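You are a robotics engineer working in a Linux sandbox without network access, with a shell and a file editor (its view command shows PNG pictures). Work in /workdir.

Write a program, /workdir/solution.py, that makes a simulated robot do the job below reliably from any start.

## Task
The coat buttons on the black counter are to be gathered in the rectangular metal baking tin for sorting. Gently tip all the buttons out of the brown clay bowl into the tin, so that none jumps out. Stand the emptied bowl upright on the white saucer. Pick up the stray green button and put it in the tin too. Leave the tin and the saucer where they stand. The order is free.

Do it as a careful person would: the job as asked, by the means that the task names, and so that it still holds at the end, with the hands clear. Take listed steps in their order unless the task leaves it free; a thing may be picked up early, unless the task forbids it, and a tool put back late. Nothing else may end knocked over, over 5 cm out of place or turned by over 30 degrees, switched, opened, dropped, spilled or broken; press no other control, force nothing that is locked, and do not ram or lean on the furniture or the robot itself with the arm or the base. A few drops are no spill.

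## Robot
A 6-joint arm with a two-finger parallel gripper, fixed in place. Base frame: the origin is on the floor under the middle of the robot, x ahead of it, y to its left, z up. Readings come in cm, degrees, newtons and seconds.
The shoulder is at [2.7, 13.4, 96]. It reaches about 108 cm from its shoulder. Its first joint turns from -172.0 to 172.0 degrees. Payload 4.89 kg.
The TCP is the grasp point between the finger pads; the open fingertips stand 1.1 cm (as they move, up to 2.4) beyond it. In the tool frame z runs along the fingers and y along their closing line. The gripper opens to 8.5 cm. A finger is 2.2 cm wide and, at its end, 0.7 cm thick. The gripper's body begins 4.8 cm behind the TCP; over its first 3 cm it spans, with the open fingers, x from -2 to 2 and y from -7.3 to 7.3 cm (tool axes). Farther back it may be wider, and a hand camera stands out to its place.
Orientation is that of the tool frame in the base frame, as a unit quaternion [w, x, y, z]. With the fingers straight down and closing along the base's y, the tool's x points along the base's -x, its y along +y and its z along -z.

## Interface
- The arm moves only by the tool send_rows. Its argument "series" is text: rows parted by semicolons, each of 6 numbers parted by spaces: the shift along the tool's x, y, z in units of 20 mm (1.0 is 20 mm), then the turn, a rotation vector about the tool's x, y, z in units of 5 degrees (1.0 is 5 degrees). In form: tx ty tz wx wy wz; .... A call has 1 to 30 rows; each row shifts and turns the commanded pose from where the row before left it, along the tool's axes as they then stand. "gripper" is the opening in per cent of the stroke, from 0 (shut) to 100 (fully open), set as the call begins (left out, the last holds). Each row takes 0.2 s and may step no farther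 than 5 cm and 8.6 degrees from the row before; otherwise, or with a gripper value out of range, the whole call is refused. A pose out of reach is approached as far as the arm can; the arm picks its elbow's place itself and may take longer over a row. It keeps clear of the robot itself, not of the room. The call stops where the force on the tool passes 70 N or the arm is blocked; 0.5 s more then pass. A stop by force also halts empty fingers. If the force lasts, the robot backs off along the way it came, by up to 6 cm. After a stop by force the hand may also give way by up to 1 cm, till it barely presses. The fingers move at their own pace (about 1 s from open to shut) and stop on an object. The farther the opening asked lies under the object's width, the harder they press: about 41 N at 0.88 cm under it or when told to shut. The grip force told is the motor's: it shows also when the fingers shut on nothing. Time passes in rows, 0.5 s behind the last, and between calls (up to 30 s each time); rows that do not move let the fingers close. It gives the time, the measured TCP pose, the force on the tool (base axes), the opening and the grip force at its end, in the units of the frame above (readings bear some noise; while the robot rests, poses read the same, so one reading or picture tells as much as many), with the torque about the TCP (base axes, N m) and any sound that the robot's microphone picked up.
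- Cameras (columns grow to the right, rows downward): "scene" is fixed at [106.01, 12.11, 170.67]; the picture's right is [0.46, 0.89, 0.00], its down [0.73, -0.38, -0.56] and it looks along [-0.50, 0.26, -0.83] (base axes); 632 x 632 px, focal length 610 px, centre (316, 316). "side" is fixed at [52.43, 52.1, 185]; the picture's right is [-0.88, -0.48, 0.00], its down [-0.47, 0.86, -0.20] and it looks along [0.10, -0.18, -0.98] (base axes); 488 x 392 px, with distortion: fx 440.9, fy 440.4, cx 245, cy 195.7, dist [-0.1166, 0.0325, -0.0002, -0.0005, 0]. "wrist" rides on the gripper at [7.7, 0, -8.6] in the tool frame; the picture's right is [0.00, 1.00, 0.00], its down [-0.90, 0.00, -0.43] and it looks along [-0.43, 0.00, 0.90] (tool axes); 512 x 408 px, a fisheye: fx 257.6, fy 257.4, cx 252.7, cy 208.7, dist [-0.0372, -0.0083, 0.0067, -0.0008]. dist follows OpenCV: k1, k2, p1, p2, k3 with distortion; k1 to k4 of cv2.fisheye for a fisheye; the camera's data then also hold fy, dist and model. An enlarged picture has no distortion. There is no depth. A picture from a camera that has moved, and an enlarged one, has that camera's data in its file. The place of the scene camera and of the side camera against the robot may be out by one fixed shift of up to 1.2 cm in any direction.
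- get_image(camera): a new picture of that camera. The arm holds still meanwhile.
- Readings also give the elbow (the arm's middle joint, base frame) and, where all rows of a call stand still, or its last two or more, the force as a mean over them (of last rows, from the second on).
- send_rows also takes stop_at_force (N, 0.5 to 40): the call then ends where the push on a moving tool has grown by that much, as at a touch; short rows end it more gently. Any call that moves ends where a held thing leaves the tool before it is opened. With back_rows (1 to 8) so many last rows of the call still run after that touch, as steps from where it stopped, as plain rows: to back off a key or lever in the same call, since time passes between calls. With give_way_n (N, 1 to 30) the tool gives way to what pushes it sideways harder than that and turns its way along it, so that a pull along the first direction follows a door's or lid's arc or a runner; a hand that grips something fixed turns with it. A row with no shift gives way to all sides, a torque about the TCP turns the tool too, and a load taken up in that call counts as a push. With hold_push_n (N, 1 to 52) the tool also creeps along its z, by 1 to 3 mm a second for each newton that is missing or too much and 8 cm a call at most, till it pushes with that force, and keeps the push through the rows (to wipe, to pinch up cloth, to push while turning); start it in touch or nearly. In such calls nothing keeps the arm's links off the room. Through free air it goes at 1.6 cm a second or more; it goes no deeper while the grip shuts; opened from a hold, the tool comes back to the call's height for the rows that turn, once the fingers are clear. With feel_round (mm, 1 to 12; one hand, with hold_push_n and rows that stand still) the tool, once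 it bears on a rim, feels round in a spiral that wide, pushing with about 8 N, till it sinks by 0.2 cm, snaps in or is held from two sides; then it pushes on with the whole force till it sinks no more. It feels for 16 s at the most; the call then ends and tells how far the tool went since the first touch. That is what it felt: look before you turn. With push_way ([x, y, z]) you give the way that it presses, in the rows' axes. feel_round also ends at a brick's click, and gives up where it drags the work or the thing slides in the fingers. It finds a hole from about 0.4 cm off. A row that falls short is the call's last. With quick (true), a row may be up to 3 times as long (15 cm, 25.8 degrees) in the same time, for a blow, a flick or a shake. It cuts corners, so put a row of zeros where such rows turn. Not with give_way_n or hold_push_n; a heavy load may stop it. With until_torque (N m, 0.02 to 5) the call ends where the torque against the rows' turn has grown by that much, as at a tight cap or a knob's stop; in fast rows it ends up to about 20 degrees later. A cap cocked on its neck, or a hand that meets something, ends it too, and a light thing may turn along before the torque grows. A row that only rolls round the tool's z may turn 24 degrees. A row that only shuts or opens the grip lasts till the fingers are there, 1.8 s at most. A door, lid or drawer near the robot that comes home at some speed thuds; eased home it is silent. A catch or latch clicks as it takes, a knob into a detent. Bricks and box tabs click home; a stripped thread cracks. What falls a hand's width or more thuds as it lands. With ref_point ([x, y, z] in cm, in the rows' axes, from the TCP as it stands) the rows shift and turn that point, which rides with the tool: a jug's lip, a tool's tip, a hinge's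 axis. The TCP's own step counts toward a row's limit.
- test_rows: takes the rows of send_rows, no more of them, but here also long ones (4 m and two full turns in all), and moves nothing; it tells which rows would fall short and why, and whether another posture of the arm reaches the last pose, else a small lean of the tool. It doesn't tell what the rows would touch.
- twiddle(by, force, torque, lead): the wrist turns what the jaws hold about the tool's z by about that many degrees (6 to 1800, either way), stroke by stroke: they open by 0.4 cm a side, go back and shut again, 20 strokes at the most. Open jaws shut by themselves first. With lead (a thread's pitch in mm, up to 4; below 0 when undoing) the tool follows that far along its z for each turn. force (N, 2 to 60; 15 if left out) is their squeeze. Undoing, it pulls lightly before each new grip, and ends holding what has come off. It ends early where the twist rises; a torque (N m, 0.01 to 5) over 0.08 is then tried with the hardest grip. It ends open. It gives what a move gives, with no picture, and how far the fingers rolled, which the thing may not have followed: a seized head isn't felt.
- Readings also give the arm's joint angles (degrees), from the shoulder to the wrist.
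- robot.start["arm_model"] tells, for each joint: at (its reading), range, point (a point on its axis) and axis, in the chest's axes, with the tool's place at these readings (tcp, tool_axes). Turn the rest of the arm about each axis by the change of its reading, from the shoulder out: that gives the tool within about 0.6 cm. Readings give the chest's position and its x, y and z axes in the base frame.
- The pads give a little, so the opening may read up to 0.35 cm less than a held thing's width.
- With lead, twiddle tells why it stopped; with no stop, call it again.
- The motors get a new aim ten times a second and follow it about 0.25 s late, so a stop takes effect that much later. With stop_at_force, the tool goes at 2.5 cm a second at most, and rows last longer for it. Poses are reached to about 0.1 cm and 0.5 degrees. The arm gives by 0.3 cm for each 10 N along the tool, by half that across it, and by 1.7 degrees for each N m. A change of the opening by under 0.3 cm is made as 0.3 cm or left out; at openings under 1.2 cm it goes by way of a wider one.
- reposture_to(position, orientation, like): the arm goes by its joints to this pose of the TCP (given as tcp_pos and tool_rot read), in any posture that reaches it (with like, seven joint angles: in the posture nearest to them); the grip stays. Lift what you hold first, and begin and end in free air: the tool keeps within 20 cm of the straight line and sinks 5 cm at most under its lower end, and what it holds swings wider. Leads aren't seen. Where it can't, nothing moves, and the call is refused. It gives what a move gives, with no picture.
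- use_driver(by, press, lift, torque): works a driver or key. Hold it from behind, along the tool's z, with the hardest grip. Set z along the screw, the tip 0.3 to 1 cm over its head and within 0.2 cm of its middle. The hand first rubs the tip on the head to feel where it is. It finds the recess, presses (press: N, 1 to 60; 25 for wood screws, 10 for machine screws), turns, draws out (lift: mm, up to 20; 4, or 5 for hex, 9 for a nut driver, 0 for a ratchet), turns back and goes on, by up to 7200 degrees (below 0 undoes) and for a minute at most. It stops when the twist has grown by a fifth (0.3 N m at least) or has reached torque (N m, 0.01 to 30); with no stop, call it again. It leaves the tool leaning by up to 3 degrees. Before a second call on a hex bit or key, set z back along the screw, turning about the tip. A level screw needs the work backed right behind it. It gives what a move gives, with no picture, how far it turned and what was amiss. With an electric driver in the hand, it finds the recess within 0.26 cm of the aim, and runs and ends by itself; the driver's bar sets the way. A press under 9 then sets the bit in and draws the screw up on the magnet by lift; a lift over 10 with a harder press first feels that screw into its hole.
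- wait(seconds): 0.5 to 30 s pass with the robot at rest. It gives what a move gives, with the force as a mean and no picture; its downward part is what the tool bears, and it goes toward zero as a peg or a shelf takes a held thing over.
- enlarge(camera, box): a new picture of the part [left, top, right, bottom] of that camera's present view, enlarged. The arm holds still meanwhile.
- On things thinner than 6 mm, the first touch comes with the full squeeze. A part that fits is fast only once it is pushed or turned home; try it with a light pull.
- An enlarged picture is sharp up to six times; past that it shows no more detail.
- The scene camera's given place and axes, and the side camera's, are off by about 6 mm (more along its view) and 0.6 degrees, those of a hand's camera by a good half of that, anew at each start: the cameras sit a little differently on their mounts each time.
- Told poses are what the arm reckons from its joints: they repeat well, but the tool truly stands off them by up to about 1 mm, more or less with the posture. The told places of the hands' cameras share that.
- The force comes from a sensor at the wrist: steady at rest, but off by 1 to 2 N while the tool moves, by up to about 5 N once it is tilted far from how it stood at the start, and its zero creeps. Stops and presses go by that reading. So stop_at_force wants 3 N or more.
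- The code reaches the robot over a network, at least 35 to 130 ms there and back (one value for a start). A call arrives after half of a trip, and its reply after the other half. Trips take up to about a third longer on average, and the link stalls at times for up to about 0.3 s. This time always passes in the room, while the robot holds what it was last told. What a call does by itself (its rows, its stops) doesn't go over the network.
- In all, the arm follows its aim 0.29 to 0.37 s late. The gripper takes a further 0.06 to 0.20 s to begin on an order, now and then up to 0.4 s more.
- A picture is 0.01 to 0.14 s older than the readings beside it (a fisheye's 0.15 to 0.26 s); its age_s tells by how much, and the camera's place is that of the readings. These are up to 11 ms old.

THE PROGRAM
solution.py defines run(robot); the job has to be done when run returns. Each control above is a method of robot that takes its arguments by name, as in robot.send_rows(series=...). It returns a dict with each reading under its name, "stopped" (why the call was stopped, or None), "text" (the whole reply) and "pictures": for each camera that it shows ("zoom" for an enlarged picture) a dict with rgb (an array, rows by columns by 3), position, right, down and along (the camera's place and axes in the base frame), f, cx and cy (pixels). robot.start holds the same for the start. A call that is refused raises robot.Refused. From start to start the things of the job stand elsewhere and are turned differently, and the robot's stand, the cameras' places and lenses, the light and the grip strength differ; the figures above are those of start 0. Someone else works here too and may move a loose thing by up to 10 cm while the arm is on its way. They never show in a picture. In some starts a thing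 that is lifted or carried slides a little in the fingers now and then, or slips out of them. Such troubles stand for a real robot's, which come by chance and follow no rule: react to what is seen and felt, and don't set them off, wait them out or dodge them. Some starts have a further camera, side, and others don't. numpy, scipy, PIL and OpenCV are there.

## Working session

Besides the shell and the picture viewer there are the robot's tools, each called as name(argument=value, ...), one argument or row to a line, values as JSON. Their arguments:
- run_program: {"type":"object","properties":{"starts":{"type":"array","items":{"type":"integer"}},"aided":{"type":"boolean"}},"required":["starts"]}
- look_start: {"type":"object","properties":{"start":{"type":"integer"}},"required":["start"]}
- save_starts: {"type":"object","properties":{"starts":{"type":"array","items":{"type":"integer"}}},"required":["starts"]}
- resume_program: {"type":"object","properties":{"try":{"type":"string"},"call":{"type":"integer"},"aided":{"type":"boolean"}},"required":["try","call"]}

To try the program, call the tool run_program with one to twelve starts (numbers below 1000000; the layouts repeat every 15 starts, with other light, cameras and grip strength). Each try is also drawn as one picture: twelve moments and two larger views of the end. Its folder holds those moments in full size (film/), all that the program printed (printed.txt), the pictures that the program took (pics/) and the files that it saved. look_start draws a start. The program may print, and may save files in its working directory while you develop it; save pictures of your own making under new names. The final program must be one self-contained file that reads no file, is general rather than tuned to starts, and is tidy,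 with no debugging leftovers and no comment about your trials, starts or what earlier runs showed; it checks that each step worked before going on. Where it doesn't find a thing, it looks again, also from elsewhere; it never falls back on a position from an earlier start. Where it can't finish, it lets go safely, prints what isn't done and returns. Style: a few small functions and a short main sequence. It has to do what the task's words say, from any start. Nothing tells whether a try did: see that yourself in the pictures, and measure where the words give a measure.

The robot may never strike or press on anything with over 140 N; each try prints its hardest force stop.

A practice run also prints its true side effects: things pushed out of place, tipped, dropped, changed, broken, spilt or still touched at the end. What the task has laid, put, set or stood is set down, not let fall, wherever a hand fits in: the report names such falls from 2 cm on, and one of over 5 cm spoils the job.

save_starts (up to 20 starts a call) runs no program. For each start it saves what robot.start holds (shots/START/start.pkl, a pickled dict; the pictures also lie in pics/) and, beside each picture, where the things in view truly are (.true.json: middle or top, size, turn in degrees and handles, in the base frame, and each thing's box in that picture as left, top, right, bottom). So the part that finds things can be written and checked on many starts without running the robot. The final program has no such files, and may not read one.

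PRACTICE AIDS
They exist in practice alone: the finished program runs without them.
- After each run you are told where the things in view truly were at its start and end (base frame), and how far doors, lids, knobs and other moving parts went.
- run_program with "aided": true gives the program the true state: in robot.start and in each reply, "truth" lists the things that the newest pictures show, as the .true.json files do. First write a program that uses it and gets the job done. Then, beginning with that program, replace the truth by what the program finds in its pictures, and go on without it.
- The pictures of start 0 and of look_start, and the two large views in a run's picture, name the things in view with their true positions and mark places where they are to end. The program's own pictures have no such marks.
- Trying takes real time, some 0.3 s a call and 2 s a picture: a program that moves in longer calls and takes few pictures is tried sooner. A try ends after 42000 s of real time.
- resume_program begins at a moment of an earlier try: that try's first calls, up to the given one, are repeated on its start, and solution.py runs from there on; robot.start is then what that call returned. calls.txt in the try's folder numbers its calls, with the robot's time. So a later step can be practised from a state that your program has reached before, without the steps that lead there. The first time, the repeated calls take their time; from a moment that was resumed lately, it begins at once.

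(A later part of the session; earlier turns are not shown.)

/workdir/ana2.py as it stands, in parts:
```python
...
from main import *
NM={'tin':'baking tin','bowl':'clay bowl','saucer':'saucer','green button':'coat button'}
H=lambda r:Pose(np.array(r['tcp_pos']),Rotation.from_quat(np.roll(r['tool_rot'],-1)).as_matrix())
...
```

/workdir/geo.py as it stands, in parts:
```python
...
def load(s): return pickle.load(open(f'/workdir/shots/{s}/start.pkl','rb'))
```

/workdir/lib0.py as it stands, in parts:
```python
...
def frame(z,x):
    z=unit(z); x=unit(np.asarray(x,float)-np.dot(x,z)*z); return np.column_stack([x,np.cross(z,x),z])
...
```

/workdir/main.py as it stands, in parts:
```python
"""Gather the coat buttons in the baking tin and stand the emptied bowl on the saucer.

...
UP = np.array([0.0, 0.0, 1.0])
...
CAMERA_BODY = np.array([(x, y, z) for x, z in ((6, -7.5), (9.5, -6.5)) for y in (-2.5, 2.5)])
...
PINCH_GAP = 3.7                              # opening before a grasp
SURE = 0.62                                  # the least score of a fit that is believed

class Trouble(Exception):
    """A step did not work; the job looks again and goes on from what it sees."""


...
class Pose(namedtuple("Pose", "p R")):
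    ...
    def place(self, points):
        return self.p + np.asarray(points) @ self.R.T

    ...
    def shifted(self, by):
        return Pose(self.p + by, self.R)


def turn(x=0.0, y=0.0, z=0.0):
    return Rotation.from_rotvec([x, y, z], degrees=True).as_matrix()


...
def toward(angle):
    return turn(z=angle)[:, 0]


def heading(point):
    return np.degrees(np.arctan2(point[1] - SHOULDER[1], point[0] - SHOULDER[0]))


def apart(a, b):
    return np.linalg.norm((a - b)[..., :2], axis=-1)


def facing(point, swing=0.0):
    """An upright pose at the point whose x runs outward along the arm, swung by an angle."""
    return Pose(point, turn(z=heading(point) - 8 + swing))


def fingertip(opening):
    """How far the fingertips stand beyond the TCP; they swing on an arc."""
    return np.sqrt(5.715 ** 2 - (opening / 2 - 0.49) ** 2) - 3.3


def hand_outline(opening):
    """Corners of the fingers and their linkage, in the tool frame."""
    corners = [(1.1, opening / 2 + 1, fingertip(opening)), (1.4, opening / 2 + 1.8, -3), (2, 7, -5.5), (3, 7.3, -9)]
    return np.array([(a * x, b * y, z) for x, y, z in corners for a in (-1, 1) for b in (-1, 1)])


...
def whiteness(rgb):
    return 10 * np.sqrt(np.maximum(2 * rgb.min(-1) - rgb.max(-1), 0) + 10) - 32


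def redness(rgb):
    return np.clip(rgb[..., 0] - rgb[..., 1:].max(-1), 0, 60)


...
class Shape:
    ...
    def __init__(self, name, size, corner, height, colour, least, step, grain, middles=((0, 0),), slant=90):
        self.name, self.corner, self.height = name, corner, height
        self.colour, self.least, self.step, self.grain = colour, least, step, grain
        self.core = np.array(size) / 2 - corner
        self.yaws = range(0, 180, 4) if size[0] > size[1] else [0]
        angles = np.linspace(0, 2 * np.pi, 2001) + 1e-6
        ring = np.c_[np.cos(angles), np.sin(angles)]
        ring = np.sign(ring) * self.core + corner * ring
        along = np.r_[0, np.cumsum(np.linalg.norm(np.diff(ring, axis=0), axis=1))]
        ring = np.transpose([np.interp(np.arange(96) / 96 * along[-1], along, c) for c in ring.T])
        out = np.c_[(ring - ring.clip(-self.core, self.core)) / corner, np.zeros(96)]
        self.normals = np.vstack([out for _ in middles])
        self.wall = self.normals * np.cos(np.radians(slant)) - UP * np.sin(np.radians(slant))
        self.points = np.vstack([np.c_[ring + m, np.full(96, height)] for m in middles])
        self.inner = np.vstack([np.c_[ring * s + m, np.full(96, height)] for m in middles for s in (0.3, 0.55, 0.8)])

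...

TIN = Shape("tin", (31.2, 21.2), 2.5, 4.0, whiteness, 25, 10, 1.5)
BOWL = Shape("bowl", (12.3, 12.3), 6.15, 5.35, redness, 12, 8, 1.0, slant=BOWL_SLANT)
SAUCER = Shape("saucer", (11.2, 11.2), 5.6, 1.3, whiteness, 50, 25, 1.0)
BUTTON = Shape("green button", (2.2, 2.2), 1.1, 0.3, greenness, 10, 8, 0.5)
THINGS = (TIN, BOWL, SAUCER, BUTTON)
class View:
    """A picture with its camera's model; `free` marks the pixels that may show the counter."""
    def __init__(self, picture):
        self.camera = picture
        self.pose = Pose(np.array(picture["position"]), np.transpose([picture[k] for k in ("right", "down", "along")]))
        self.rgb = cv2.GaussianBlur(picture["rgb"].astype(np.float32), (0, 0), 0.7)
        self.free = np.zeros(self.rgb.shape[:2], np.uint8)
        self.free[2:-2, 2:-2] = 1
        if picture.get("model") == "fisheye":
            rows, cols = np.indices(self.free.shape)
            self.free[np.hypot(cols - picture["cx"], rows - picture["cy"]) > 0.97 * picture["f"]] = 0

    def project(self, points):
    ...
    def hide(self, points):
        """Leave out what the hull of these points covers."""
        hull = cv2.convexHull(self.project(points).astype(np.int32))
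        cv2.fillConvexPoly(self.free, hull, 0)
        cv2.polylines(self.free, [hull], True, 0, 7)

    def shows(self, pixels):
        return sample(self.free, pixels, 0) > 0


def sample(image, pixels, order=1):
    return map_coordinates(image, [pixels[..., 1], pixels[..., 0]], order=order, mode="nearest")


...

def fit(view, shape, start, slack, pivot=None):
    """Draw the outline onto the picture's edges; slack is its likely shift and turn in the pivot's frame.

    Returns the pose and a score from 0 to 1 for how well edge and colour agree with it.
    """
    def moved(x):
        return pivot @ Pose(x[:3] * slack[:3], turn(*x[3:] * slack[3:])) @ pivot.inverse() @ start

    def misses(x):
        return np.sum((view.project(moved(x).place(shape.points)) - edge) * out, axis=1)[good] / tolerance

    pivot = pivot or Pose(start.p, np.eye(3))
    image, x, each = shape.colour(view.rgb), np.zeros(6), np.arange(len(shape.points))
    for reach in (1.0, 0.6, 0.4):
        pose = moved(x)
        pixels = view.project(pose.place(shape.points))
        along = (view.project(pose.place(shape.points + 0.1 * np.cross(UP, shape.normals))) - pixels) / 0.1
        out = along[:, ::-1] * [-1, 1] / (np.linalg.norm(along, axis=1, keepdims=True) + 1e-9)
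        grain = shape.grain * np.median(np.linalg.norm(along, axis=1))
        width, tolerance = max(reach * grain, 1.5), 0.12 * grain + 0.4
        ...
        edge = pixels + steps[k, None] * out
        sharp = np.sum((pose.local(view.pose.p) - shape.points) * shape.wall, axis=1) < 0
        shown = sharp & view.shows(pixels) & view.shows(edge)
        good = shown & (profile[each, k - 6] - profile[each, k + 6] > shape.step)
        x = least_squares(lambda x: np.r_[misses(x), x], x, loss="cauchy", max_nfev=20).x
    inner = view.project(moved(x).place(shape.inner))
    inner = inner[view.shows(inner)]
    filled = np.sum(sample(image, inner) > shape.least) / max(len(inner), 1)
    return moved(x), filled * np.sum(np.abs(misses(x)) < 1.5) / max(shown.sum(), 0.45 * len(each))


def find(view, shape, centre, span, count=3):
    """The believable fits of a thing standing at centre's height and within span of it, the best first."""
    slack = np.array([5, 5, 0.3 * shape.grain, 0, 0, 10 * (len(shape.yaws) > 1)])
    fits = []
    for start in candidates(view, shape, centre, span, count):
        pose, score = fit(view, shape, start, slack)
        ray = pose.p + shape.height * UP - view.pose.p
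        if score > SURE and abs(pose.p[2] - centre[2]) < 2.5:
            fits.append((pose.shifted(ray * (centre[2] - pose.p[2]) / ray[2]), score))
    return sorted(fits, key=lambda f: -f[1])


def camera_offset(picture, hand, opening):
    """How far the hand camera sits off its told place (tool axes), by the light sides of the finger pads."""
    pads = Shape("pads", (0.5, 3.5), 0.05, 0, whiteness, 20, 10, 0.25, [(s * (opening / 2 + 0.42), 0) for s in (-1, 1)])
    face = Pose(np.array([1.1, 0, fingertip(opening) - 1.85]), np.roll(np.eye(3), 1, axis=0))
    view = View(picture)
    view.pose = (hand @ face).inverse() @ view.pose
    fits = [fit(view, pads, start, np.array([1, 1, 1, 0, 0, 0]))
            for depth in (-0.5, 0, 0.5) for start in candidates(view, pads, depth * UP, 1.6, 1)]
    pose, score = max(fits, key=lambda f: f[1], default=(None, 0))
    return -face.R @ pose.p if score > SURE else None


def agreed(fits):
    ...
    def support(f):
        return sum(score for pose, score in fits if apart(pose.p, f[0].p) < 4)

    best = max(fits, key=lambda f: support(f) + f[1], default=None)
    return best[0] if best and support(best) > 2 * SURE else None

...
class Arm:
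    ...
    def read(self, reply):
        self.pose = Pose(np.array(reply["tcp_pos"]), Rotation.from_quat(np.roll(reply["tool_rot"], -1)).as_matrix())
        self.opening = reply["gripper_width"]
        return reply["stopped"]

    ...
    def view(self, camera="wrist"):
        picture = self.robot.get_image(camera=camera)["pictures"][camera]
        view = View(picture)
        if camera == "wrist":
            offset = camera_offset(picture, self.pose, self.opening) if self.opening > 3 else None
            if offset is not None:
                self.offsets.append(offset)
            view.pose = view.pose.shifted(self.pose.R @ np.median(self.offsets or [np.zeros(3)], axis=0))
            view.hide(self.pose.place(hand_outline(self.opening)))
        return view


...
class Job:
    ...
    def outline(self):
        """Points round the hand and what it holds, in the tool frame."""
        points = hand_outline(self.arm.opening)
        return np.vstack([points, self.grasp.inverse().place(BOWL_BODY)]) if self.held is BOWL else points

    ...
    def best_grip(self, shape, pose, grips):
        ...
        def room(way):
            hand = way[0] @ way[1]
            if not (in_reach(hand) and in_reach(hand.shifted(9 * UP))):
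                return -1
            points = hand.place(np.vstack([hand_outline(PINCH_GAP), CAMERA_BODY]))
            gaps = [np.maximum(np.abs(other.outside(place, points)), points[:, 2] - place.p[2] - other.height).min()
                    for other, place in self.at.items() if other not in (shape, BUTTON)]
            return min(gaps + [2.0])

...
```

View /tmp/m.png

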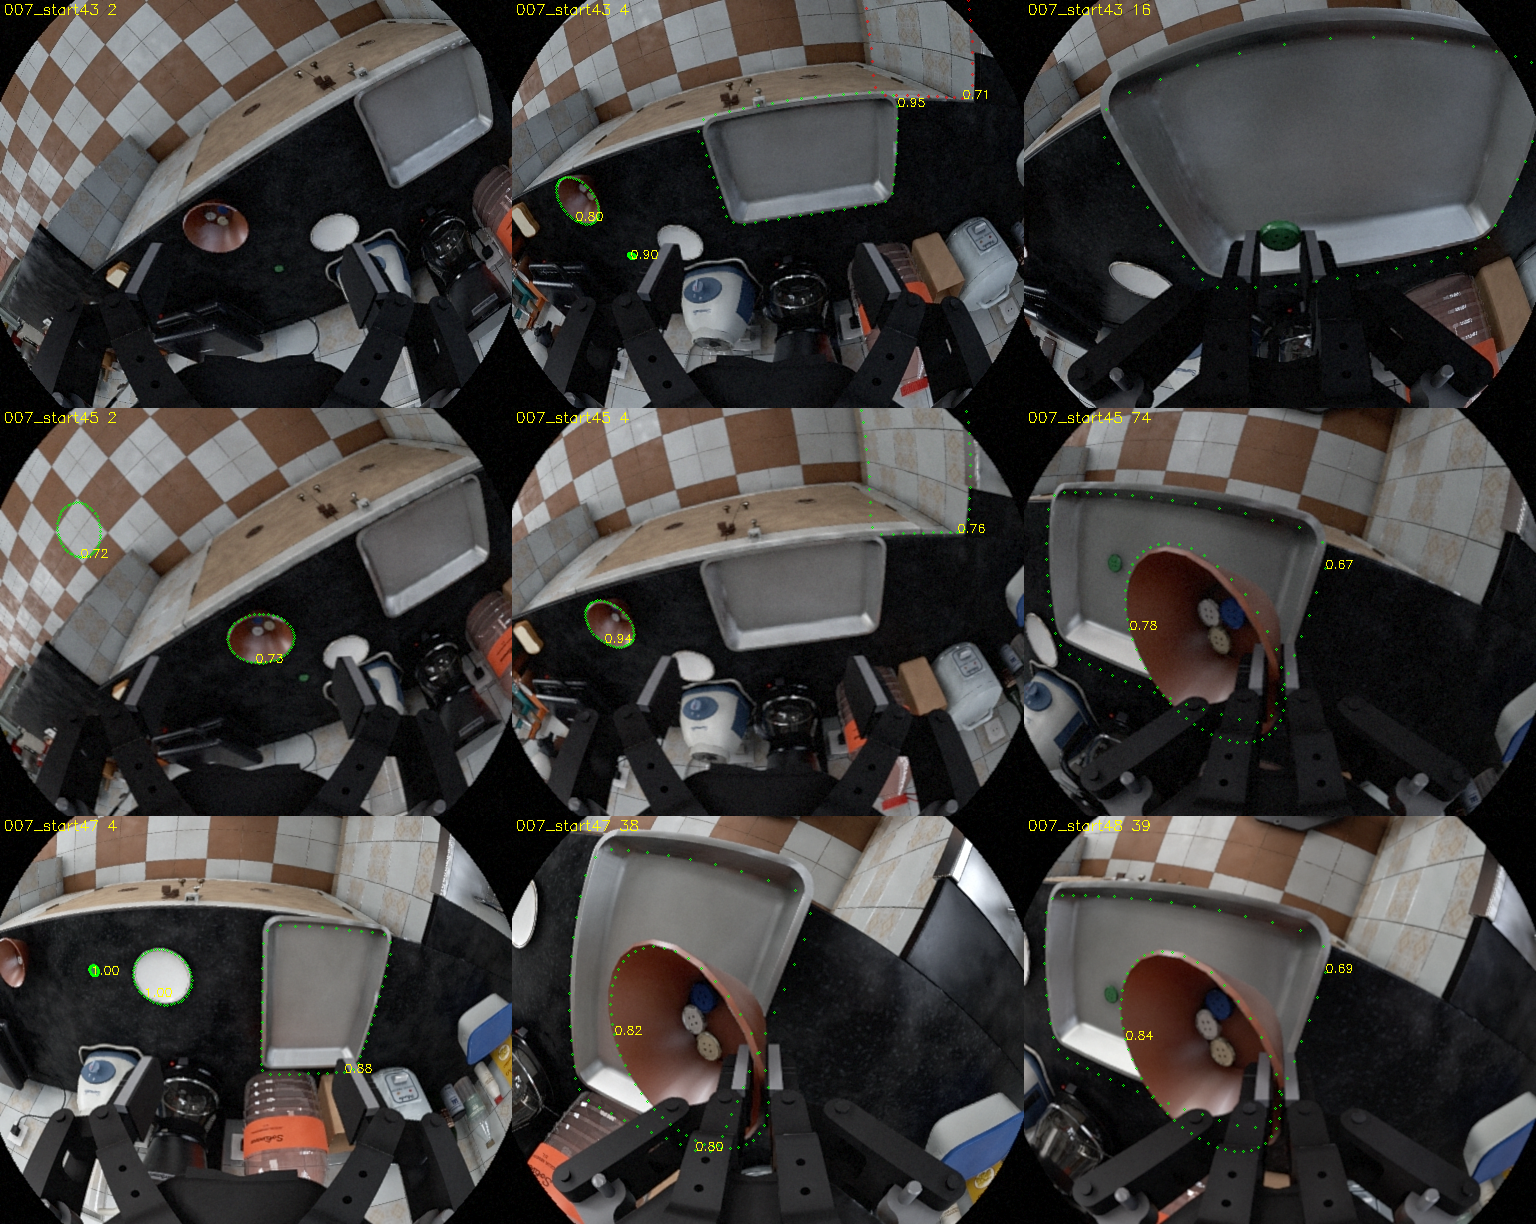

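```bash
cd /workdir && cat > ds.py <<'E'
import pickle,glob,json,numpy as np
import main
from main import *
from ana2 import H,NM
def build(pat):
    D=[]
    for f in sorted(sum([glob.glob(f'runs/{p}*/log.pkl') for p in pat],[])):
        L,N=pickle.load(open(f,'rb')); offs=[]; last=L[0][2]; tin=None
        for i,(n,k,r) in enumerate(L):
            if 'tcp_pos' in r: last=r
            if n not in('start','get_image'): continue
            notes=[x for x in N if x[0]==i]
            for cam,pic in r['pictures'].items():
                if n=='start' and cam=='wrist': continue
                if cam=='wrist' and last['gripper_width']>3 and len(offs)<4:
                    o=camera_offset(pic,H(last),last['gripper_width'])
                    if o is not None: offs.append(o)
                held=[x[4][0] for x in notes if x[1]=='held']
                D.append(dict(run=f[5:-8],i=i,cam=cam,pic=pic,hand=tuple(H(last)),w=last['gripper_width'],off=np.median(offs or [np.zeros(3)],0),held=held[0][:2] if held else None,truth=r.get('truth',[]),finds=[(x[2],x[3]) for x in notes if x[1]=='find'],scene=L[0][2]['pictures']['scene']['position'],along=L[0][2]['pictures']['scene']['along']))
    return D
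if __name__=='__main__':
    import sys
    D=build(sys.argv[1:]); pickle.dump(D,open('/tmp/ds.pkl','wb')); print(len(D))
E
python ds.py 006 007 && cat > t12.py <<'E'
import pickle
from main import *
D=pickle.load(open('/tmp/ds.pkl','rb'));R={}
for d in D:
    t=[t for t in d['truth'] if t['name']=='baking tin']
    if not t or d['cam']!='wrist' or not any(n=='tin' for n,s in d['finds']) or d['held']: continue
    t=t[0];v=View(d['pic']); h=Pose(*d['hand']); v.pose=v.pose.shifted(h.R@d['off']); v.hide(h.place(hand_outline(d['w'])))
    T=Pose(np.r_[t['centre'][:2],80.5],turn(z=t['yaw'])); g=np.maximum(2*v.rgb.min(-1)-v.rgb.max(-1),0)
    row=[]
    for P in (TIN.points+1.2*TIN.normals,TIN.points-.4*TIN.normals,TIN.points-1.7*TIN.normals-1.8*UP,TIN.inner*[1,1,.1]):
        px=v.project(T.place(P)); x=sample(g,px[v.shows(px)])
        if len(x)>5: row.append(np.percentile(x,[10,50]))
    if len(row)==4: R.setdefault(d['run'],[]).append(np.r_[np.ravel(row),np.percentile(g[v.free>0],90)])
print('out10 out50 | rim10 rim50 | wall10 wall50 | floor10 floor50 | p90')
for k,v in R.items(): print(k,np.min(v,0).round(),np.max(v,0).round()[[1,7]])
m=np.max([d['pic']['rgb'].max(-1) for d in D if d['cam']=='wrist' and d['run']==D[0]['run']],0);p=D[3]['pic']
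for run in sorted({d['run'] for d in D})[:8]:
    P=[d['pic'] for d in D if d['cam']=='wrist' and d['run']==run]; m=np.max([p['rgb'].max(-1) for p in P],0);p=P[0]
    r,c=np.indices(m.shape); rad=np.hypot(c-p['cx'],r-p['cy'])/p['f']; print(run,p['f'],m.shape,[int(np.percentile(m[(abs(rad-x)<.005)&(r<250)],5)) for x in (.95,.98,1,1.02,1.04,1.06,1.08)])
E
python t12.py
```

```text
325
out10 out50 | rim10 rim50 | wall10 wall50 | floor10 floor50 | p90
006_start40 [ 0.  3. 54. 62.  8. 59. 27. 72. 87.] [ 9. 88.]
006_start41 [ 0.  1. 25. 58. 15. 48. 32. 61. 85.] [ 5. 69.]
006_start42 [  0.   4.  10.  24.  16.  55.  47.  78. 102.] [ 9. 91.]
007_start43 [ 0.  2. 33. 51.  9. 39. 35. 49. 57.] [ 5. 61.]
007_start44 [ 1.  3. 16. 48.  8. 46. 30. 72. 90.] [11. 89.]
007_start45 [ 0.  4. 20. 49. 14. 46. 27. 66. 90.] [ 8. 77.]
007_start46 [ 0.  4. 46. 75. 16. 41. 33. 75. 98.] [11. 94.]
007_start47 [  0.   3.  51.  86.  13.  52.  57.  79. 105.] [13. 95.]
007_start48 [  3.   6.  61.  81.  15.  72.  38.  80. 125.] [ 12. 103.]
007_start49 [ 0.  3.  5. 49. 10. 54. 46. 65. 83.] [ 6. 71.]
007_start50 [ 2.  4. 14. 44. 12. 56. 26. 65. 80.] [ 6. 80.]
007_start51 [  1.   3.  11.  27.   9.  47.  35.  56. 104.] [ 9. 67.]
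007_start52 [ 0.  1.  9. 30. 12. 22. 26. 40. 90.] [ 4. 65.]
007_start53 [  1.   3.  41.  62.   9.  52.  37.  60. 100.] [ 7. 79.]
007_start54 [ 0.  2.  6. 46.  8. 40. 23. 62. 74.] [ 4. 78.]
006_start40 257.6 (408, 512) [103, 116, 102, 98, 96, 88, 2]
006_start41 257.6 (408, 512) [72, 91, 100, 94, 84, 110, 3]
006_start42 257.6 (408, 512) [90, 88, 70, 100, 113, 120, 2]
007_start43 257.6 (408, 512) [86, 84, 81, 90, 88, 81, 3]
007_start44 257.6 (408, 512) [132, 118, 121, 117, 119, 113, 1]
007_start45 257.6 (408, 512) [102, 102, 107, 105, 91, 92, 3]
007_start46 257.6 (408, 512) [131, 110, 101, 100, 119, 124, 3]
007_start47 257.6 (408, 512) [94, 77, 77, 73, 92, 104, 2]
```

```bash
cd /workdir && python - <<'E'
s=open('main.py').read()
s=s.replace('> 0.97 * picture["f"]','> 1.04 * picture["f"]')
s=s.replace('''    """Corners of the fingers and their linkage, in the tool frame."""
    corners = [(1.1, opening / 2 + 1, fingertip(opening)), (1.4, opening / 2 + 1.8, -3), (2, 7, -5.5), (3, 7.3, -9)]
    return np.array([(a * x, b * y, z) for x, y, z in corners for a in (-1, 1) for b in (-1, 1)])
''','''    """The corners of each finger and of the gripper's body, in the tool frame."""
    gap, tip = opening / 2, fingertip(opening)
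    finger = [(1.1, gap, tip), (1.1, gap + 0.8, tip), (1.1, gap, -4), (1.4, gap + 1.6, -3)]
    body = [(1.4, side * y, z) for y, z in ((gap + 2, -2.5), (7, -6), (7, -9)) for side in (-1, 1)]
    parts = [np.array(finger), np.array(finger) * [1, -1, 1], np.array(body)]
    return [np.vstack([part, part * [-1, 1, 1]]) for part in parts]
''')
s=s.replace('''            view.hide(self.pose.place(hand_outline(self.opening)))
''','''            for part in hand_outline(self.opening):
                view.hide(self.pose.place(part))
''')
s=s.replace("points = hand_outline(self.arm.opening)\n","points = np.vstack(hand_outline(self.arm.opening))\n")
s=s.replace("np.vstack([hand_outline(PINCH_GAP), CAMERA_BODY])","np.vstack([*hand_outline(PINCH_GAP), CAMERA_BODY])")
open('main.py','w').write(s)
E
cat > ev.py <<'E'
import pickle,sys,numpy as np,cv2
from multiprocessing import Pool
D=pickle.load(open('/tmp/ds.pkl','rb'))
NM={'tin':'baking tin','bowl':'clay bowl','saucer':'saucer','green button':'coat button'}
def load(reps=()):
    s=open('main.py').read()
    for a,b in reps:
        assert a in s,a
        s=s.replace(a,b)
    g={}; exec(s,g); return type('M',(),{k:(staticmethod(v) if callable(v) and not isinstance(v,type) else v) for k,v in g.items() if not k.startswith('__')})
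def view(M,d):
    v=M.View(d['pic'])
    if d['cam']=='wrist':
        h=M.Pose(*d['hand']); v.pose=v.pose.shifted(h.R@d['off'])
        for part in M.hand_outline(d['w']): v.hide(h.place(part))
        if d['held']: v.hide(M.Pose(*d['held']).place(M.BOWL_BODY))
    return v
def work(a):
    reps,name,idx=a; M=load(list(reps)+[('score > SURE and abs','score > 0.2 and abs')]); sh={s.name:s for s in M.THINGS}[name]; out=[]; cv2.setNumThreads(1)
    for j in idx:
        d=D[j]; sp=[s for n,s in d['finds'] if n==name]; T=[np.array(t['centre']) for t in d['truth'] if t['name']==NM[name]]
        if name=='green button': T=[c for c in T if c[2]<80.85]
        if not sp or not T or (name=='bowl' and sp[0]==8) or (d['i']==0 and d['cam']=='side' and 0): continue
        c=np.r_[T[0][:2],80.5]; rng=np.random.default_rng(j)
        cen,span=(c+np.r_[rng.uniform(-6,6,2),0],14) if sp[0]<20 else (d['scene']+d['along']*(80.5-d['scene'][2])/d['along'][2],55)
        F=M.find(view(M,d),sh,cen,span); kind='fixed' if d['cam']!='wrist' else 'survey' if span>20 else 'held' if d['held'] else 'near'
        tol=4.5 if kind=='fixed' else 1.2
        ok=[(s,M.apart(p.p,c)) for p,s in F if M.apart(p.p,c)<tol]; bad=[(s,M.apart(p.p,c)) for p,s in F if M.apart(p.p,c)>=tol]
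        out.append((j,kind,*max(ok,default=(0,0)),*max(bad,default=(0,0))))
    return out
def evaluate(name,reps=(),show=0,thr=.6):
    with Pool(8) as P: R=sum(P.map(work,[(reps,name,range(k,len(D),8)) for k in range(8)]),[])
    for kind in('fixed','survey','near','held'):
        A=np.array([r[2:] for r in R if r[1]==kind])
        if len(A): print('  %-6s n%d true p0/5/25/50 %s err95 %.2f | false p50/95/100 %s | miss %d beaten %d'%(kind,len(A),np.percentile(A[:,0],[0,5,25,50]).round(2),np.percentile(A[:,1],95),np.percentile(A[:,2],[50,95,100]).round(2),(A[:,0]<thr).sum(),((A[:,2]>A[:,0])&(A[:,2]>thr)).sum()))
    if show: print([(r[0],r[1][0],round(r[2],2),round(r[4],2),round(r[5])) for r in sorted(R) if r[2]<thr or r[4]>thr][:show])
    return R
def draw(name,js,reps=()):
    M=load(list(reps)+[('score > SURE and abs','score > 0.2 and abs')]); sh={s.name:s for s in M.THINGS}[name]; ims=[]
    for j in js:
        d=D[j]; v=view(M,d); c=np.r_[[t['centre'] for t in d['truth'] if t['name']==NM[name]][0][:2],80.5]; sp=[s for n,s in d['finds'] if n==name][0]
        cen,span=(c,14) if sp<20 else (d['scene']+d['along']*(80.5-d['scene'][2])/d['along'][2],55)
        im=(255*(d['pic']['rgb'][...,::-1]/255.)**.8).astype(np.uint8).copy(); im[v.free==0,0]=120
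        for k,(p,s) in enumerate(M.find(v,sh,cen,span)):
            px=v.project(p.place(sh.points))
            for q in px: cv2.circle(im,tuple(map(int,q)),1,(0,255,0) if k==0 else (0,0,255))
            cv2.putText(im,'%.2f'%s,tuple(map(int,px[48])),0,.5,(0,255,255),1)
        cv2.putText(im,str(j),(3,14),0,.5,(0,255,255),1)
        out=np.zeros((408,512,3),np.uint8); s=min(408/im.shape[0],512/im.shape[1]); im=cv2.resize(im,None,fx=s,fy=s); out[:im.shape[0],:im.shape[1]]=im[:408,:512]; ims.append(out)
    while len(ims)%3: ims.append(ims[0]*0)
    cv2.imwrite('/tmp/m.png',np.vstack([np.hstack(ims[i:i+3]) for i in range(0,len(ims),3)]))
E
nproc; cat > t13.py <<'E'
from ev import *
def variant(gap,cap,step=10):
    return [('def candidates(view','''def measure(view, shape, centre):
    image = shape.colour(view.rgb)
    if shape.name=='tin':
        size = int(%f * view.camera["f"] / np.linalg.norm(centre - view.pose.p)) // 2 * 2 + 1
        image = np.minimum(cv2.morphologyEx(image, cv2.MORPH_CLOSE, np.ones((size, size))),%f)
    return image
def candidates(view'''%(gap,cap)),('sample(shape.colour(view.rgb), pixels)','sample(measure(view,shape,centre), pixels)'),('image, x, each = shape.colour(view.rgb),','image, x, each = measure(view,shape,start.p),'),('whiteness, 25, 10, 1.5','whiteness, 25, %f, 1.5'%step)]
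if __name__=='__main__':
  for v in ((0,999),(0,40),(2.5,999),(2.5,45),(2.5,35),(3.5,40)):
    print(v); evaluate('tin',variant(*v),thr=.5)
E
time python t13.py
```

```text
2
(0, 999)
  fixed  n45 true p0/5/25/50 [0.62 0.72 0.76 0.85] err95 2.43 | false p50/95/100 [0.49 0.71 0.81] | miss 0 beaten 2
  survey n70 true p0/5/25/50 [0.   0.   0.74 0.94] err95 0.81 | false p50/95/100 [0.63 0.82 0.88] | miss 17 beaten 13
  near   n32 true p0/5/25/50 [0.   0.   0.82 0.92] err95 0.23 | false p50/95/100 [0.   0.81 0.82] | miss 6 beaten 6
  held   n23 true p0/5/25/50 [0.   0.   0.38 0.83] err95 0.36 | false p50/95/100 [0.   0.7  0.71] | miss 6 beaten 6
(0, 40)
  fixed  n45 true p0/5/25/50 [0.   0.   0.64 0.69] err95 2.39 | false p50/95/100 [0.24 0.47 0.6 ] | miss 6 beaten 0
  survey n70 true p0/5/25/50 [0.67 0.68 0.7  0.83] err95 0.77 | false p50/95/100 [0.53 0.68 0.82] | miss 0 beaten 0
  near   n32 true p0/5/25/50 [0.   0.   0.77 0.84] err95 0.29 | false p50/95/100 [0.   0.8  0.82] | miss 4 beaten 4
  held   n23 true p0/5/25/50 [0.   0.   0.69 0.76] err95 0.32 | false p50/95/100 [0.   0.59 0.64] | miss 3 beaten 3
(2.5, 999)
  fixed  n45 true p0/5/25/50 [0.59 0.73 0.75 0.81] err95 2.45 | false p50/95/100 [0.31 0.58 0.72] | miss 0 beaten 0
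  survey n70 true p0/5/25/50 [0.   0.   0.19 0.86] err95 0.78 | false p50/95/100 [0.59 0.82 0.93] | miss 18 beaten 14
  near   n32 true p0/5/25/50 [0.   0.62 0.68 0.75] err95 0.63 | false p50/95/100 [0.   0.48 0.87] | miss 1 beaten 1
  held   n23 true p0/5/25/50 [0.   0.   0.53 0.62] err95 1.02 | false p50/95/100 [0.   0.61 0.67] | miss 5 beaten 5
(2.5, 45)
  fixed  n45 true p0/5/25/50 [0.   0.   0.65 0.67] err95 2.40 | false p50/95/100 [0.31 0.5  0.56] | miss 6 beaten 0
  survey n70 true p0/5/25/50 [0.62 0.66 0.69 0.74] err95 0.70 | false p50/95/100 [0.41 0.63 0.82] | miss 0 beaten 0
  near   n32 true p0/5/25/50 [0.   0.29 0.59 0.66] err95 0.39 | false p50/95/100 [0.   0.22 0.8 ] | miss 2 beaten 1
  held   n23 true p0/5/25/50 [0.   0.03 0.46 0.57] err95 0.94 | false p50/95/100 [0.   0.5  0.58] | miss 8 beaten 2
(2.5, 35)
  fixed  n45 true p0/5/25/50 [0.   0.   0.58 0.64] err95 2.40 | false p50/95/100 [0.32 0.5  0.51] | miss 6 beaten 0
  survey n70 true p0/5/25/50 [0.   0.66 0.69 0.72] err95 0.73 | false p50/95/100 [0.41 0.6  0.82] | miss 1 beaten 1
  near   n32 true p0/5/25/50 [0.   0.2  0.46 0.53] err95 0.32 | false p50/95/100 [0.   0.22 0.53] | miss 11 beaten 1
  held   n23 true p0/5/25/50 [0.   0.03 0.35 0.48] err95 0.90 | false p50/95/100 [0.   0.42 0.5 ] | miss 15 beaten 0
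(3.5, 40)
  fixed  n45 true p0/5/25/50 [0.   0.   0.6  0.64] err95 2.40 | false p50/95/100 [0.26 0.53 0.59] | miss 7 beaten 0
  survey n70 true p0/5/25/50 [0.59 0.63 0.67 0.69] err95 0.72 | false p50/95/100 [0.42 0.62 0.72] | miss 0 beaten 2
  near   n32 true p0/5/25/50 [0.   0.16 0.35 0.43] err95 0.56 | false p50/95/100 [0.   0.24 0.7 ] | miss 24 beaten 2
  held   n23 true p0/5/25/50 [0.   0.03 0.34 0.41] err95 0.83 | false p50/95/100 [0.   0.45 0.49] | miss 19 beaten 0
real	2m39.655s
user	5m7.219s
sys	0m5.945s
```

```bash
cd /workdir && sed -i 's/with Pool(8) as P: R=sum(P.map(work,\[(reps,name,range(k,len(D),8)) for k in range(8)\]),\[\])/with Pool(2) as P: R=sum(P.map(work,[(reps,name,range(k,len(D),2)) for k in range(2)]),[])/' ev.py && cat > t14.py <<'E'
from ev import *
from t13 import variant
reps=variant(0,40)+[('maximum_filter(best, half)','maximum_filter(best, 5)')]
R=evaluate('tin',reps,thr=.6,show=60)
js=[r[0] for r in sorted(R) if r[2]<.6]
draw('tin',js[:9],reps)
E
time python t14.py
```

```text
  fixed  n45 true p0/5/25/50 [0.   0.   0.64 0.69] err95 2.39 | false p50/95/100 [0.36 0.47 0.6 ] | miss 7 beaten 0
  survey n70 true p0/5/25/50 [0.67 0.68 0.7  0.83] err95 0.77 | false p50/95/100 [0.48 0.6  0.69] | miss 0 beaten 0
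  near   n32 true p0/5/25/50 [0.   0.66 0.78 0.84] err95 0.29 | false p50/95/100 [0.7  0.8  0.82] | miss 1 beaten 5
  held   n23 true p0/5/25/50 [0.67 0.68 0.71 0.76] err95 0.32 | false p50/95/100 [0.68 0.79 0.8 ] | miss 0 beaten 6
[(5, 'n', np.float64(0.87), np.float64(0.81), 2), (7, 's', np.float64(0.99), np.float64(0.69), 1), (11, 'h', np.float64(0.99), np.float64(0.68), 7), (22, 'n', np.float64(0.84), np.float64(0.69), 7), (23, 'n', np.float64(0.92), np.float64(0.63), 3), (29, 'h', np.float64(0.85), np.float64(0.7), 7), (41, 'n', np.float64(0.79), np.float64(0.76), 2), (42, 'n', np.float64(0.83), np.float64(0.63), 2), (49, 'h', np.float64(0.71), np.float64(0.74), 7), (55, 'f', 0, np.float64(0.35), 7), (59, 'f', 0, np.float64(0.34), 7), (62, 'n', np.float64(0.82), np.float64(0.68), 2), (63, 'n', np.float64(0.92), np.float64(0.72), 2), (64, 'n', np.float64(0.88), np.float64(0.66), 2), (65, 'n', np.float64(0.91), np.float64(0.62), 2), (66, 'n', np.float64(0.92), np.float64(0.75), 2), (69, 'f', 0, np.float64(0.35), 7), (71, 'n', np.float64(0.8), np.float64(0.66), 2), (72, 'n', np.float64(0.91), np.float64(0.72), 2), (73, 'n', np.float64(0.93), np.float64(0.66), 2), (77, 'f', 0, np.float64(0.35), 7), (80, 'h', np.float64(0.74), np.float64(0.68), 7), (83, 'f', 0, np.float64(0.35), 7), (86, 'h', np.float64(0.72), np.float64(0.66), 7), (87, 'h', np.float64(0.69), np.float64(0.66), 7), (95, 's', np.float64(1.0), np.float64(0.62), 1), (98, 'n', np.float64(0.95), np.float64(0.8), 2), (99, 'n', np.float64(0.76), np.float64(0.67), 2), (105, 'h', np.float64(0.99), np.float64(0.62), 5), (116, 'f', np.float64(0.63), np.float64(0.6), 80), (129, 'n', np.float64(0.68), np.float64(0.7), 1), (136, 'h', np.float64(0.67), np.float64(0.73), 7), (137, 'h', np.float64(0.72), np.float64(0.68),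 7), (138, 'h', np.float64(0.7), np.float64(0.68), 7), (144, 'h', np.float64(0.69), np.float64(0.72), 7), (145, 'h', np.float64(0.73), np.float64(0.7), 7), (157, 'n', np.float64(0.79), np.float64(0.8), 2), (158, 'n', np.float64(0.75), np.float64(0.7), 2), (165, 'h', np.float64(0.78), np.float64(0.63), 7), (177, 'n', np.float64(0.69), np.float64(0.75), 2), (178, 'n', 0, np.float64(0.82), 2), (185, 'h', np.float64(0.78), np.float64(0.75), 2), (186, 'h', np.float64(0.86), np.float64(0.68), 3), (194, 's', np.float64(0.78), np.float64(0.61), 7), (199, 'n', np.float64(0.77), np.float64(0.72), 2), (200, 'n', np.float64(0.92), np.float64(0.67), 7), (202, 's', np.float64(0.78), np.float64(0.61), 54), (207, 'h', np.float64(0.76), np.float64(0.8), 7), (208, 'h', np.float64(0.74), np.float64(0.8), 7), (220, 'n', np.float64(0.88), np.float64(0.72), 2), (232, 'f', 0, 0, 0), (237, 'n', np.float64(0.71), np.float64(0.79), 2), (238, 'n', np.float64(0.82), np.float64(0.69), 2), (244, 'h', np.float64(0.68), np.float64(0.74), 7), (250, 'f', np.float64(0.58), np.float64(0.4), 8), (255, 'n', np.float64(0.86), np.float64(0.75), 2), (261, 'h', np.float64(0.84), np.float64(0.63), 2), (280, 'h', np.float64(0.99), np.float64(0.62), 6), (291, 'n', np.float64(0.84), np.float64(0.71), 2), (292, 'n', np.float64(0.88), np.float64(0.66), 3)]
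real	0m29.567s
user	0m50.999s
sys	0m0.826s
```

View /tmp/m.png

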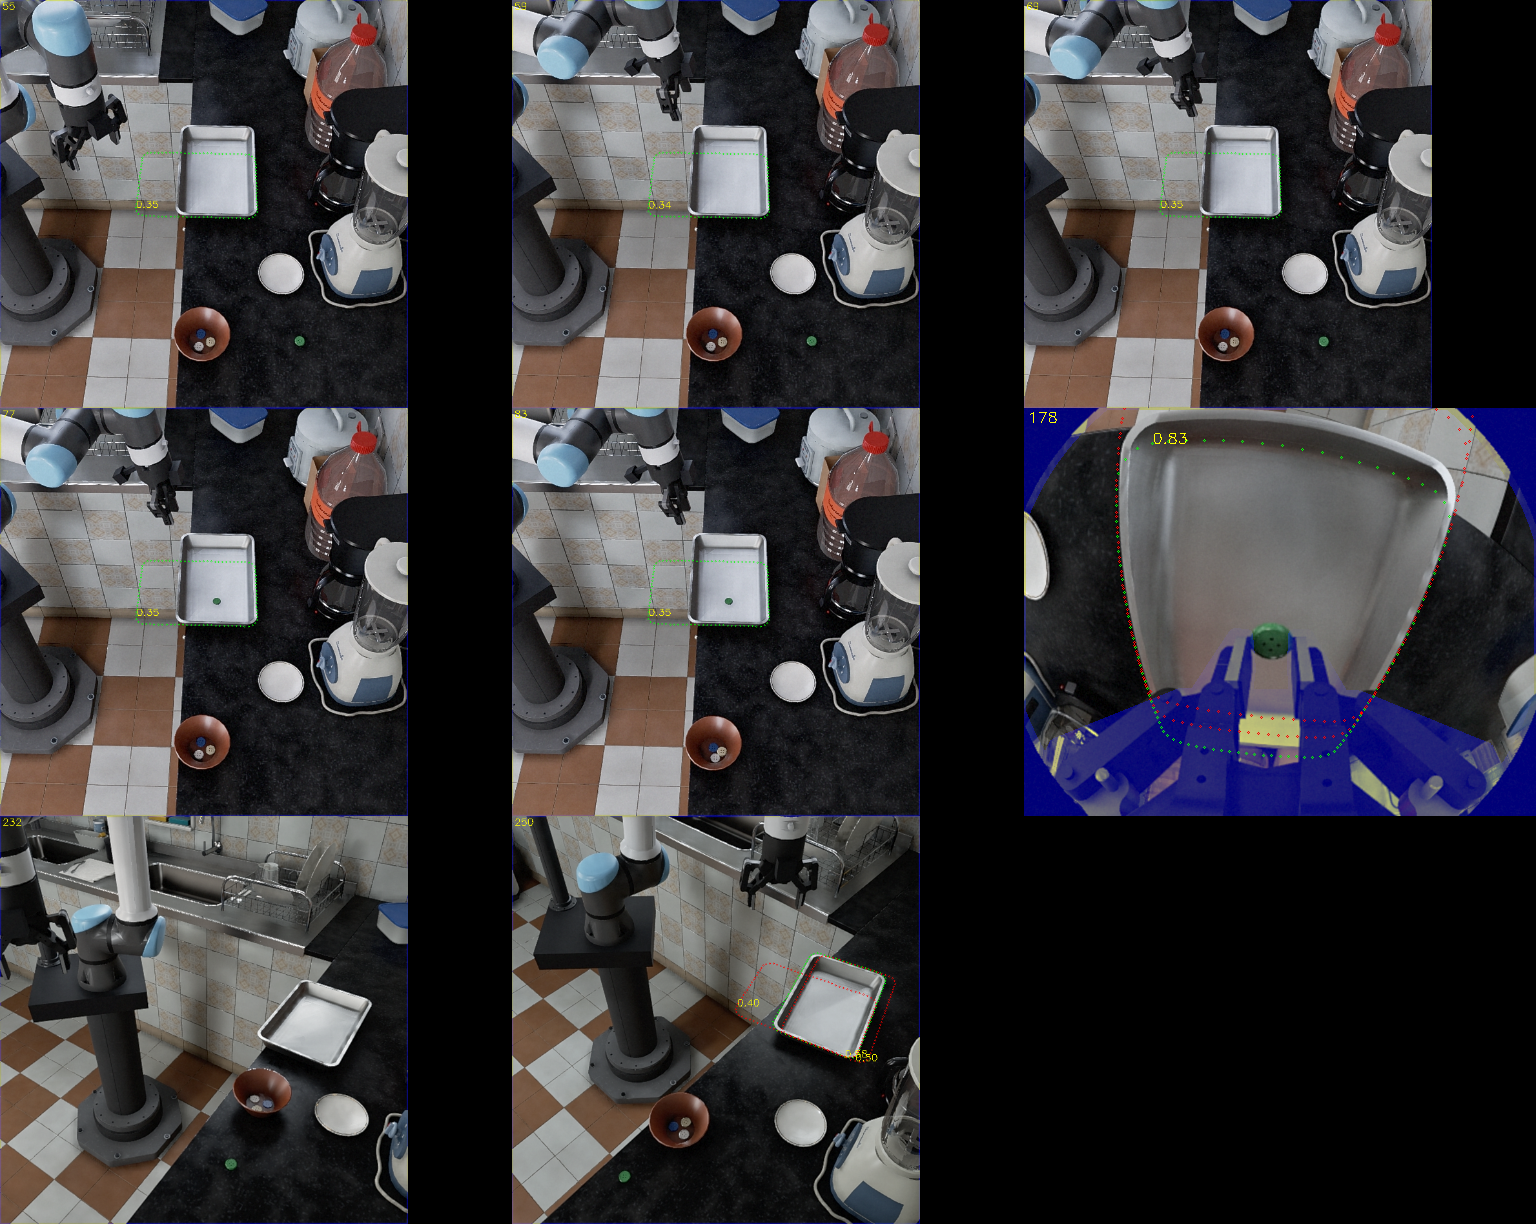

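```bash
cd /workdir && python - <<'E'
s=open('main.py').read()
def rep(a,b):
    global s
    assert s.count(a)==1,(s.count(a),a); s=s.replace(a,b)
rep('''def redness(rgb):''','''def greyness(rgb):
    return np.minimum(whiteness(rgb), 40)


def redness(rgb):''')
rep("4.0, whiteness, 25, 10, 1.5)","4.0, greyness, 25, 10, 1.5)")
rep('''        self.yaws = range(0, 180, 4) if size[0] > size[1] else [0]
''','''        self.oblong = size[0] > size[1]
''')
a=s.index('def candidates('); b=s.index('def fit(')
s=s[:a]+'''def candidates(view, shape, guess, span, count):
    """The poses within span of the guess where the edges, as seen from above, best match the outline."""
    cell = shape.grain / 3
    half = int(apart(shape.points, 0).max() / cell) + 2
    ticks = np.arange(-int(span / cell) - half, int(span / cell) + half + 1) * cell
    pixels = view.project(guess.place(np.stack(np.broadcast_arrays(ticks[None], ticks[:, None], shape.height), -1)))
    top = cv2.GaussianBlur(sample(shape.colour(view.rgb), pixels), (0, 0), 1.2)
    slope = np.dstack(np.gradient(np.maximum(top, shape.least / 3))[::-1]) * view.shows(pixels)[..., None]
    slope = (slope / (np.linalg.norm(slope, axis=2, keepdims=True) + shape.step / 4)).astype(np.float32)
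    swing = min(2 * span, 88) * shape.oblong
    turns, matches = [turn(z=yaw) for yaw in np.arange(-swing, swing + 1, 4)], []
    for rotation in turns:
        cols, rows = np.rint((shape.points @ rotation.T)[:, :2] / cell).astype(int).T + half
        stencil = np.zeros((2 * half + 1, 2 * half + 1, 2), np.float32)
        np.add.at(stencil, (rows, cols), -(shape.normals @ rotation.T)[:, :2])
        matches.append(cv2.matchTemplate(slope, stencil, cv2.TM_CCORR))
    best, which = np.max(matches, 0), np.argmax(matches, 0)
    peaks = np.argwhere((best == maximum_filter(best, 7)) & (best > 0.12 * len(shape.points)))
    return [guess @ Pose(np.array([ticks[j + half], ticks[i + half], 0]), turns[which[i, j]])
            for i, j in sorted(peaks, key=lambda ij: -best[tuple(ij)])[:count]]


'''+s[b:]
a=s.index('def find('); b=s.index('def camera_offset(')
s=s[:a]+'''def find(view, shape, guess, span):
    """The best believable fit of a thing at the guess's height and within span of it, or None."""
    slack = np.array([5, 5, 0.3 * shape.grain, 0, 0, 10 * shape.oblong])
    fits = []
    for start in [guess] + candidates(view, shape, guess, span, 6):
        pose, score = fit(view, shape, start, slack)
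        ray, rise = pose.p + shape.height * UP - view.pose.p, guess.p[2] - pose.p[2]
        if score > SURE and abs(rise) < 1.5 + 0.03 * np.linalg.norm(ray):
            fits.append(Fit(pose.shifted(ray * rise / ray[2]), score))
    return max(fits, key=lambda f: f.score + 0.15 * (apart(f.pose.p, guess.p) < 1.2), default=None)


'''+s[b:]
rep("return moved(x), filled * np.sum(np.abs(misses(x)) < 1.5) / max(shown.sum(), 0.45 * len(each))","return Fit(moved(x), filled * np.sum(np.abs(misses(x)) < 1.5) / max(shown.sum(), 0.45 * len(each)))")
rep('''class Trouble(''','''Fit = namedtuple("Fit", "pose score")


class Trouble(''')
rep("candidates(view, pads, depth * UP, 1.6, 1)","candidates(view, pads, upright(depth * UP), 1.6, 1)")
rep("pivot = pivot or Pose(start.p, np.eye(3))","pivot = pivot or upright(start.p)")
rep('''def facing(point, swing=0.0):
    """An upright pose at the point whose x runs outward along the arm, swung by an angle."""
    return Pose(point, turn(z=heading(point) - 8 + swing))''','''def upright(point, yaw=0.0):
    return Pose(point, turn(z=yaw))


def facing(point, swing=0.0):
    """An upright pose at the point whose x runs outward along the arm, swung by an angle."""
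    return upright(point, heading(point) - 8 + swing)''')
rep("max(fits, key=lambda f: f[1], default=(None, 0))","max(fits, key=lambda f: f.score, default=(None, 0))")
rep('''if apart(pose.p, f[0].p) < 4)

    best = max(fits, key=lambda f: support(f) + f[1], default=None)
    return best[0] if''','''if apart(pose.p, f.pose.p) < 4)

    best = max(fits, key=lambda f: support(f) + f.score, default=None)
    return best.pose if''')
open('main.py','w').write(s)
s=open('ev.py').read()
a=s.index('def work('); b=s.index('def evaluate(')
s=s[:a]+'''def guess(M,d,name,j,moved):
    sp=[s for n,s in d['finds'] if n==name]; T=[t for t in d['truth'] if t['name']==NM[name]]
    if name=='green button': T=[t for t in T if t['centre'][2]<80.85]
    if not sp or not T or (name=='bowl' and sp[0]==8) or (name=='green button' and sp[0]==8): return None
    c=np.r_[T[0]['centre'][:2],80.5]; rng=np.random.default_rng(j)
    if sp[0]>20: return c,M.upright(d['scene']+d['along']*(80.5-d['scene'][2])/d['along'][2]),55
    a=rng.uniform(0,360)
    return c,M.upright(c+M.toward(a)*(rng.uniform(3,10) if moved else .5),T[0]['yaw']+rng.uniform(-1,1)*(20 if moved else 1)),14
def work(a):
    reps,name,idx=a; M=load(list(reps)+[('score > SURE and abs','score > 0.2 and abs')]); sh={s.name:s for s in M.THINGS}[name]; out=[]; cv2.setNumThreads(1)
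    for j in idx:
      for moved in (0,1):
        d=D[j]; G=guess(M,d,name,j,moved)
        if not G or (moved and G[2]>20): continue
        c,g,span=G; F=M.find(view(M,d),sh,g,span); kind='fixed' if d['cam']!='wrist' else 'survey' if span>20 else ('held' if d['held'] else 'near')+'M'*moved
        out.append((j,kind,float(F.score) if F else 0,float(M.apart(F.pose.p,c)) if F else 0))
    return out
def evaluate(name,reps=(),thr=.62):
    with Pool(2) as P: R=sorted(sum(P.map(work,[(reps,name,range(k,len(D),2)) for k in range(2)]),[]))
    for kind in sorted({r[1] for r in R}):
        A=np.array([r[2:] for r in R if r[1]==kind]); tol=4.5 if kind=='fixed' else 1.2; ok=A[:,1]<tol
        print('%-6s %-6s n%d score p0/5/25/50 %s err95 %.2f'%(name[:6],kind,len(A),np.percentile(A[ok,0],[0,5,25,50]).round(2),np.percentile(A[ok,1],95)),' '.join('%d:%.2f/%.1f'%(r[0],r[2],r[3]) for r in R if r[1]==kind and (r[2]<thr or r[3]>tol))[:300])
    return R
def draw(name,js,reps=(),moved=0):
    M=load(list(reps)+[('score > SURE and abs','score > 0.2 and abs')]); sh={s.name:s for s in M.THINGS}[name]; ims=[]
    for j in js:
        d=D[j]; v=view(M,d); c,g,span=guess(M,d,name,j,moved)
        im=(255*(d['pic']['rgb'][...,::-1]/255.)**.8).astype(np.uint8).copy(); im[v.free==0,0]=120
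        F=M.find(v,sh,g,span)
        if F:
            px=v.project(F.pose.place(sh.points))
            for q in px[::2]: cv2.circle(im,tuple(map(int,q)),0,(0,255,0))
        cv2.putText(im,'%d %.2f'%(j,F.score if F else 0),(3,14),0,.5,(0,255,255),1)
        out=np.zeros((408,512,3),np.uint8); s=min(408/im.shape[0],512/im.shape[1]); im=cv2.resize(im,None,fx=s,fy=s); out[:im.shape[0],:im.shape[1]]=im[:408,:512]; ims.append(out)
    while len(ims)%3: ims.append(ims[0]*0)
    cv2.imwrite('/tmp/m.png',np.vstack([np.hstack(ims[i:i+3]) for i in range(0,len(ims),3)]))
if __name__=='__main__':
    for n in sys.argv[1:] or NM: evaluate(n)
'''
open('ev.py','w').write(s)
E
time python ev.py
```

```text
tin    fixed  n45 score p0/5/25/50 [0.58 0.61 0.66 0.69] err95 2.39 36:0.61/0.4 55:0.61/1.2 59:0.61/1.2 69:0.61/1.2 77:0.61/1.2 83:0.61/1.2 116:0.66/86.3 232:0.61/2.5 250:0.58/1.2
tin    held   n23 score p0/5/25/50 [0.67 0.68 0.71 0.78] err95 0.32 
tin    heldM  n23 score p0/5/25/50 [0.67 0.68 0.71 0.77] err95 0.32 208:0.81/1.7
tin    near   n32 score p0/5/25/50 [0.63 0.7  0.78 0.84] err95 0.26 
tin    nearM  n32 score p0/5/25/50 [0.63 0.76 0.81 0.86] err95 0.27 129:0.80/1.3 177:0.77/1.9 178:0.82/2.3 237:0.79/1.9
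tin    survey n70 score p0/5/25/50 [0.67 0.68 0.7  0.83] err95 0.77 
bowl   fixed  n40 score p0/5/25/50 [0.58 0.62 0.71 0.78] err95 2.04 35:0.64/40.6 36:0.62/0.6 172:0.62/1.0 215:0.58/0.8
bowl   near   n34 score p0/5/25/50 [0.67 0.72 0.83 0.87] err95 0.33 
bowl   nearM  n34 score p0/5/25/50 [0.67 0.72 0.83 0.87] err95 0.37 
bowl   survey n70 score p0/5/25/50 [0.67 0.7  0.81 0.86] err95 0.58 257:0.92/34.5
saucer fixed  n44 score p0/5/25/50 [0.9  0.96 1.   1.  ] err95 2.64 
saucer held   n30 score p0/5/25/50 [1. 1. 1. 1.] err95 0.32 
saucer heldM  n30 score p0/5/25/50 [0.99 1.   1.   1.  ] err95 0.32 
saucer survey n70 score p0/5/25/50 [0.95 1.   1.   1.  ] err95 0.77 
green  fixed  n40 score p0/5/25/50 [1. 1. 1. 1.] err95 1.91 
green  near   n20 score p0/5/25/50 [0.95 1.   1.   1.  ] err95 0.15 
green  nearM  n20 score p0/5/25/50 [0.94 0.99 1.   1.  ] err95 0.14 
green  survey n36 score p0/5/25/50 [0. 0. 1. 1.] err95 0.49 114:0.00/0.0 119:0.00/0.0 125:0.00/0.0
real	1m37.598s
user	3m0.958s
sys	0m2.403s
```

```bash
cd /workdir && python - <<'E'
from ev import *
R=evaluate('bowl'); low=[r[0] for r in sorted(R,key=lambda r:r[2]) if r[1] in('near','survey')][:4]
draw('bowl',[257]+low); a=cv2.imread('/tmp/m.png'); draw('green button',[114]); b=cv2.imread('/tmp/m.png'); a[408:,1024:]=b[:,:512]; cv2.imwrite('/tmp/m.png',a)
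E
```

```text
bowl   fixed  n40 score p0/5/25/50 [0.58 0.62 0.71 0.78] err95 2.04 35:0.64/40.6 36:0.62/0.6 172:0.62/1.0 215:0.58/0.8
bowl   near   n34 score p0/5/25/50 [0.67 0.72 0.83 0.87] err95 0.33 
bowl   nearM  n34 score p0/5/25/50 [0.67 0.72 0.83 0.87] err95 0.37 
bowl   survey n70 score p0/5/25/50 [0.67 0.7  0.81 0.86] err95 0.58 257:0.92/34.5
```

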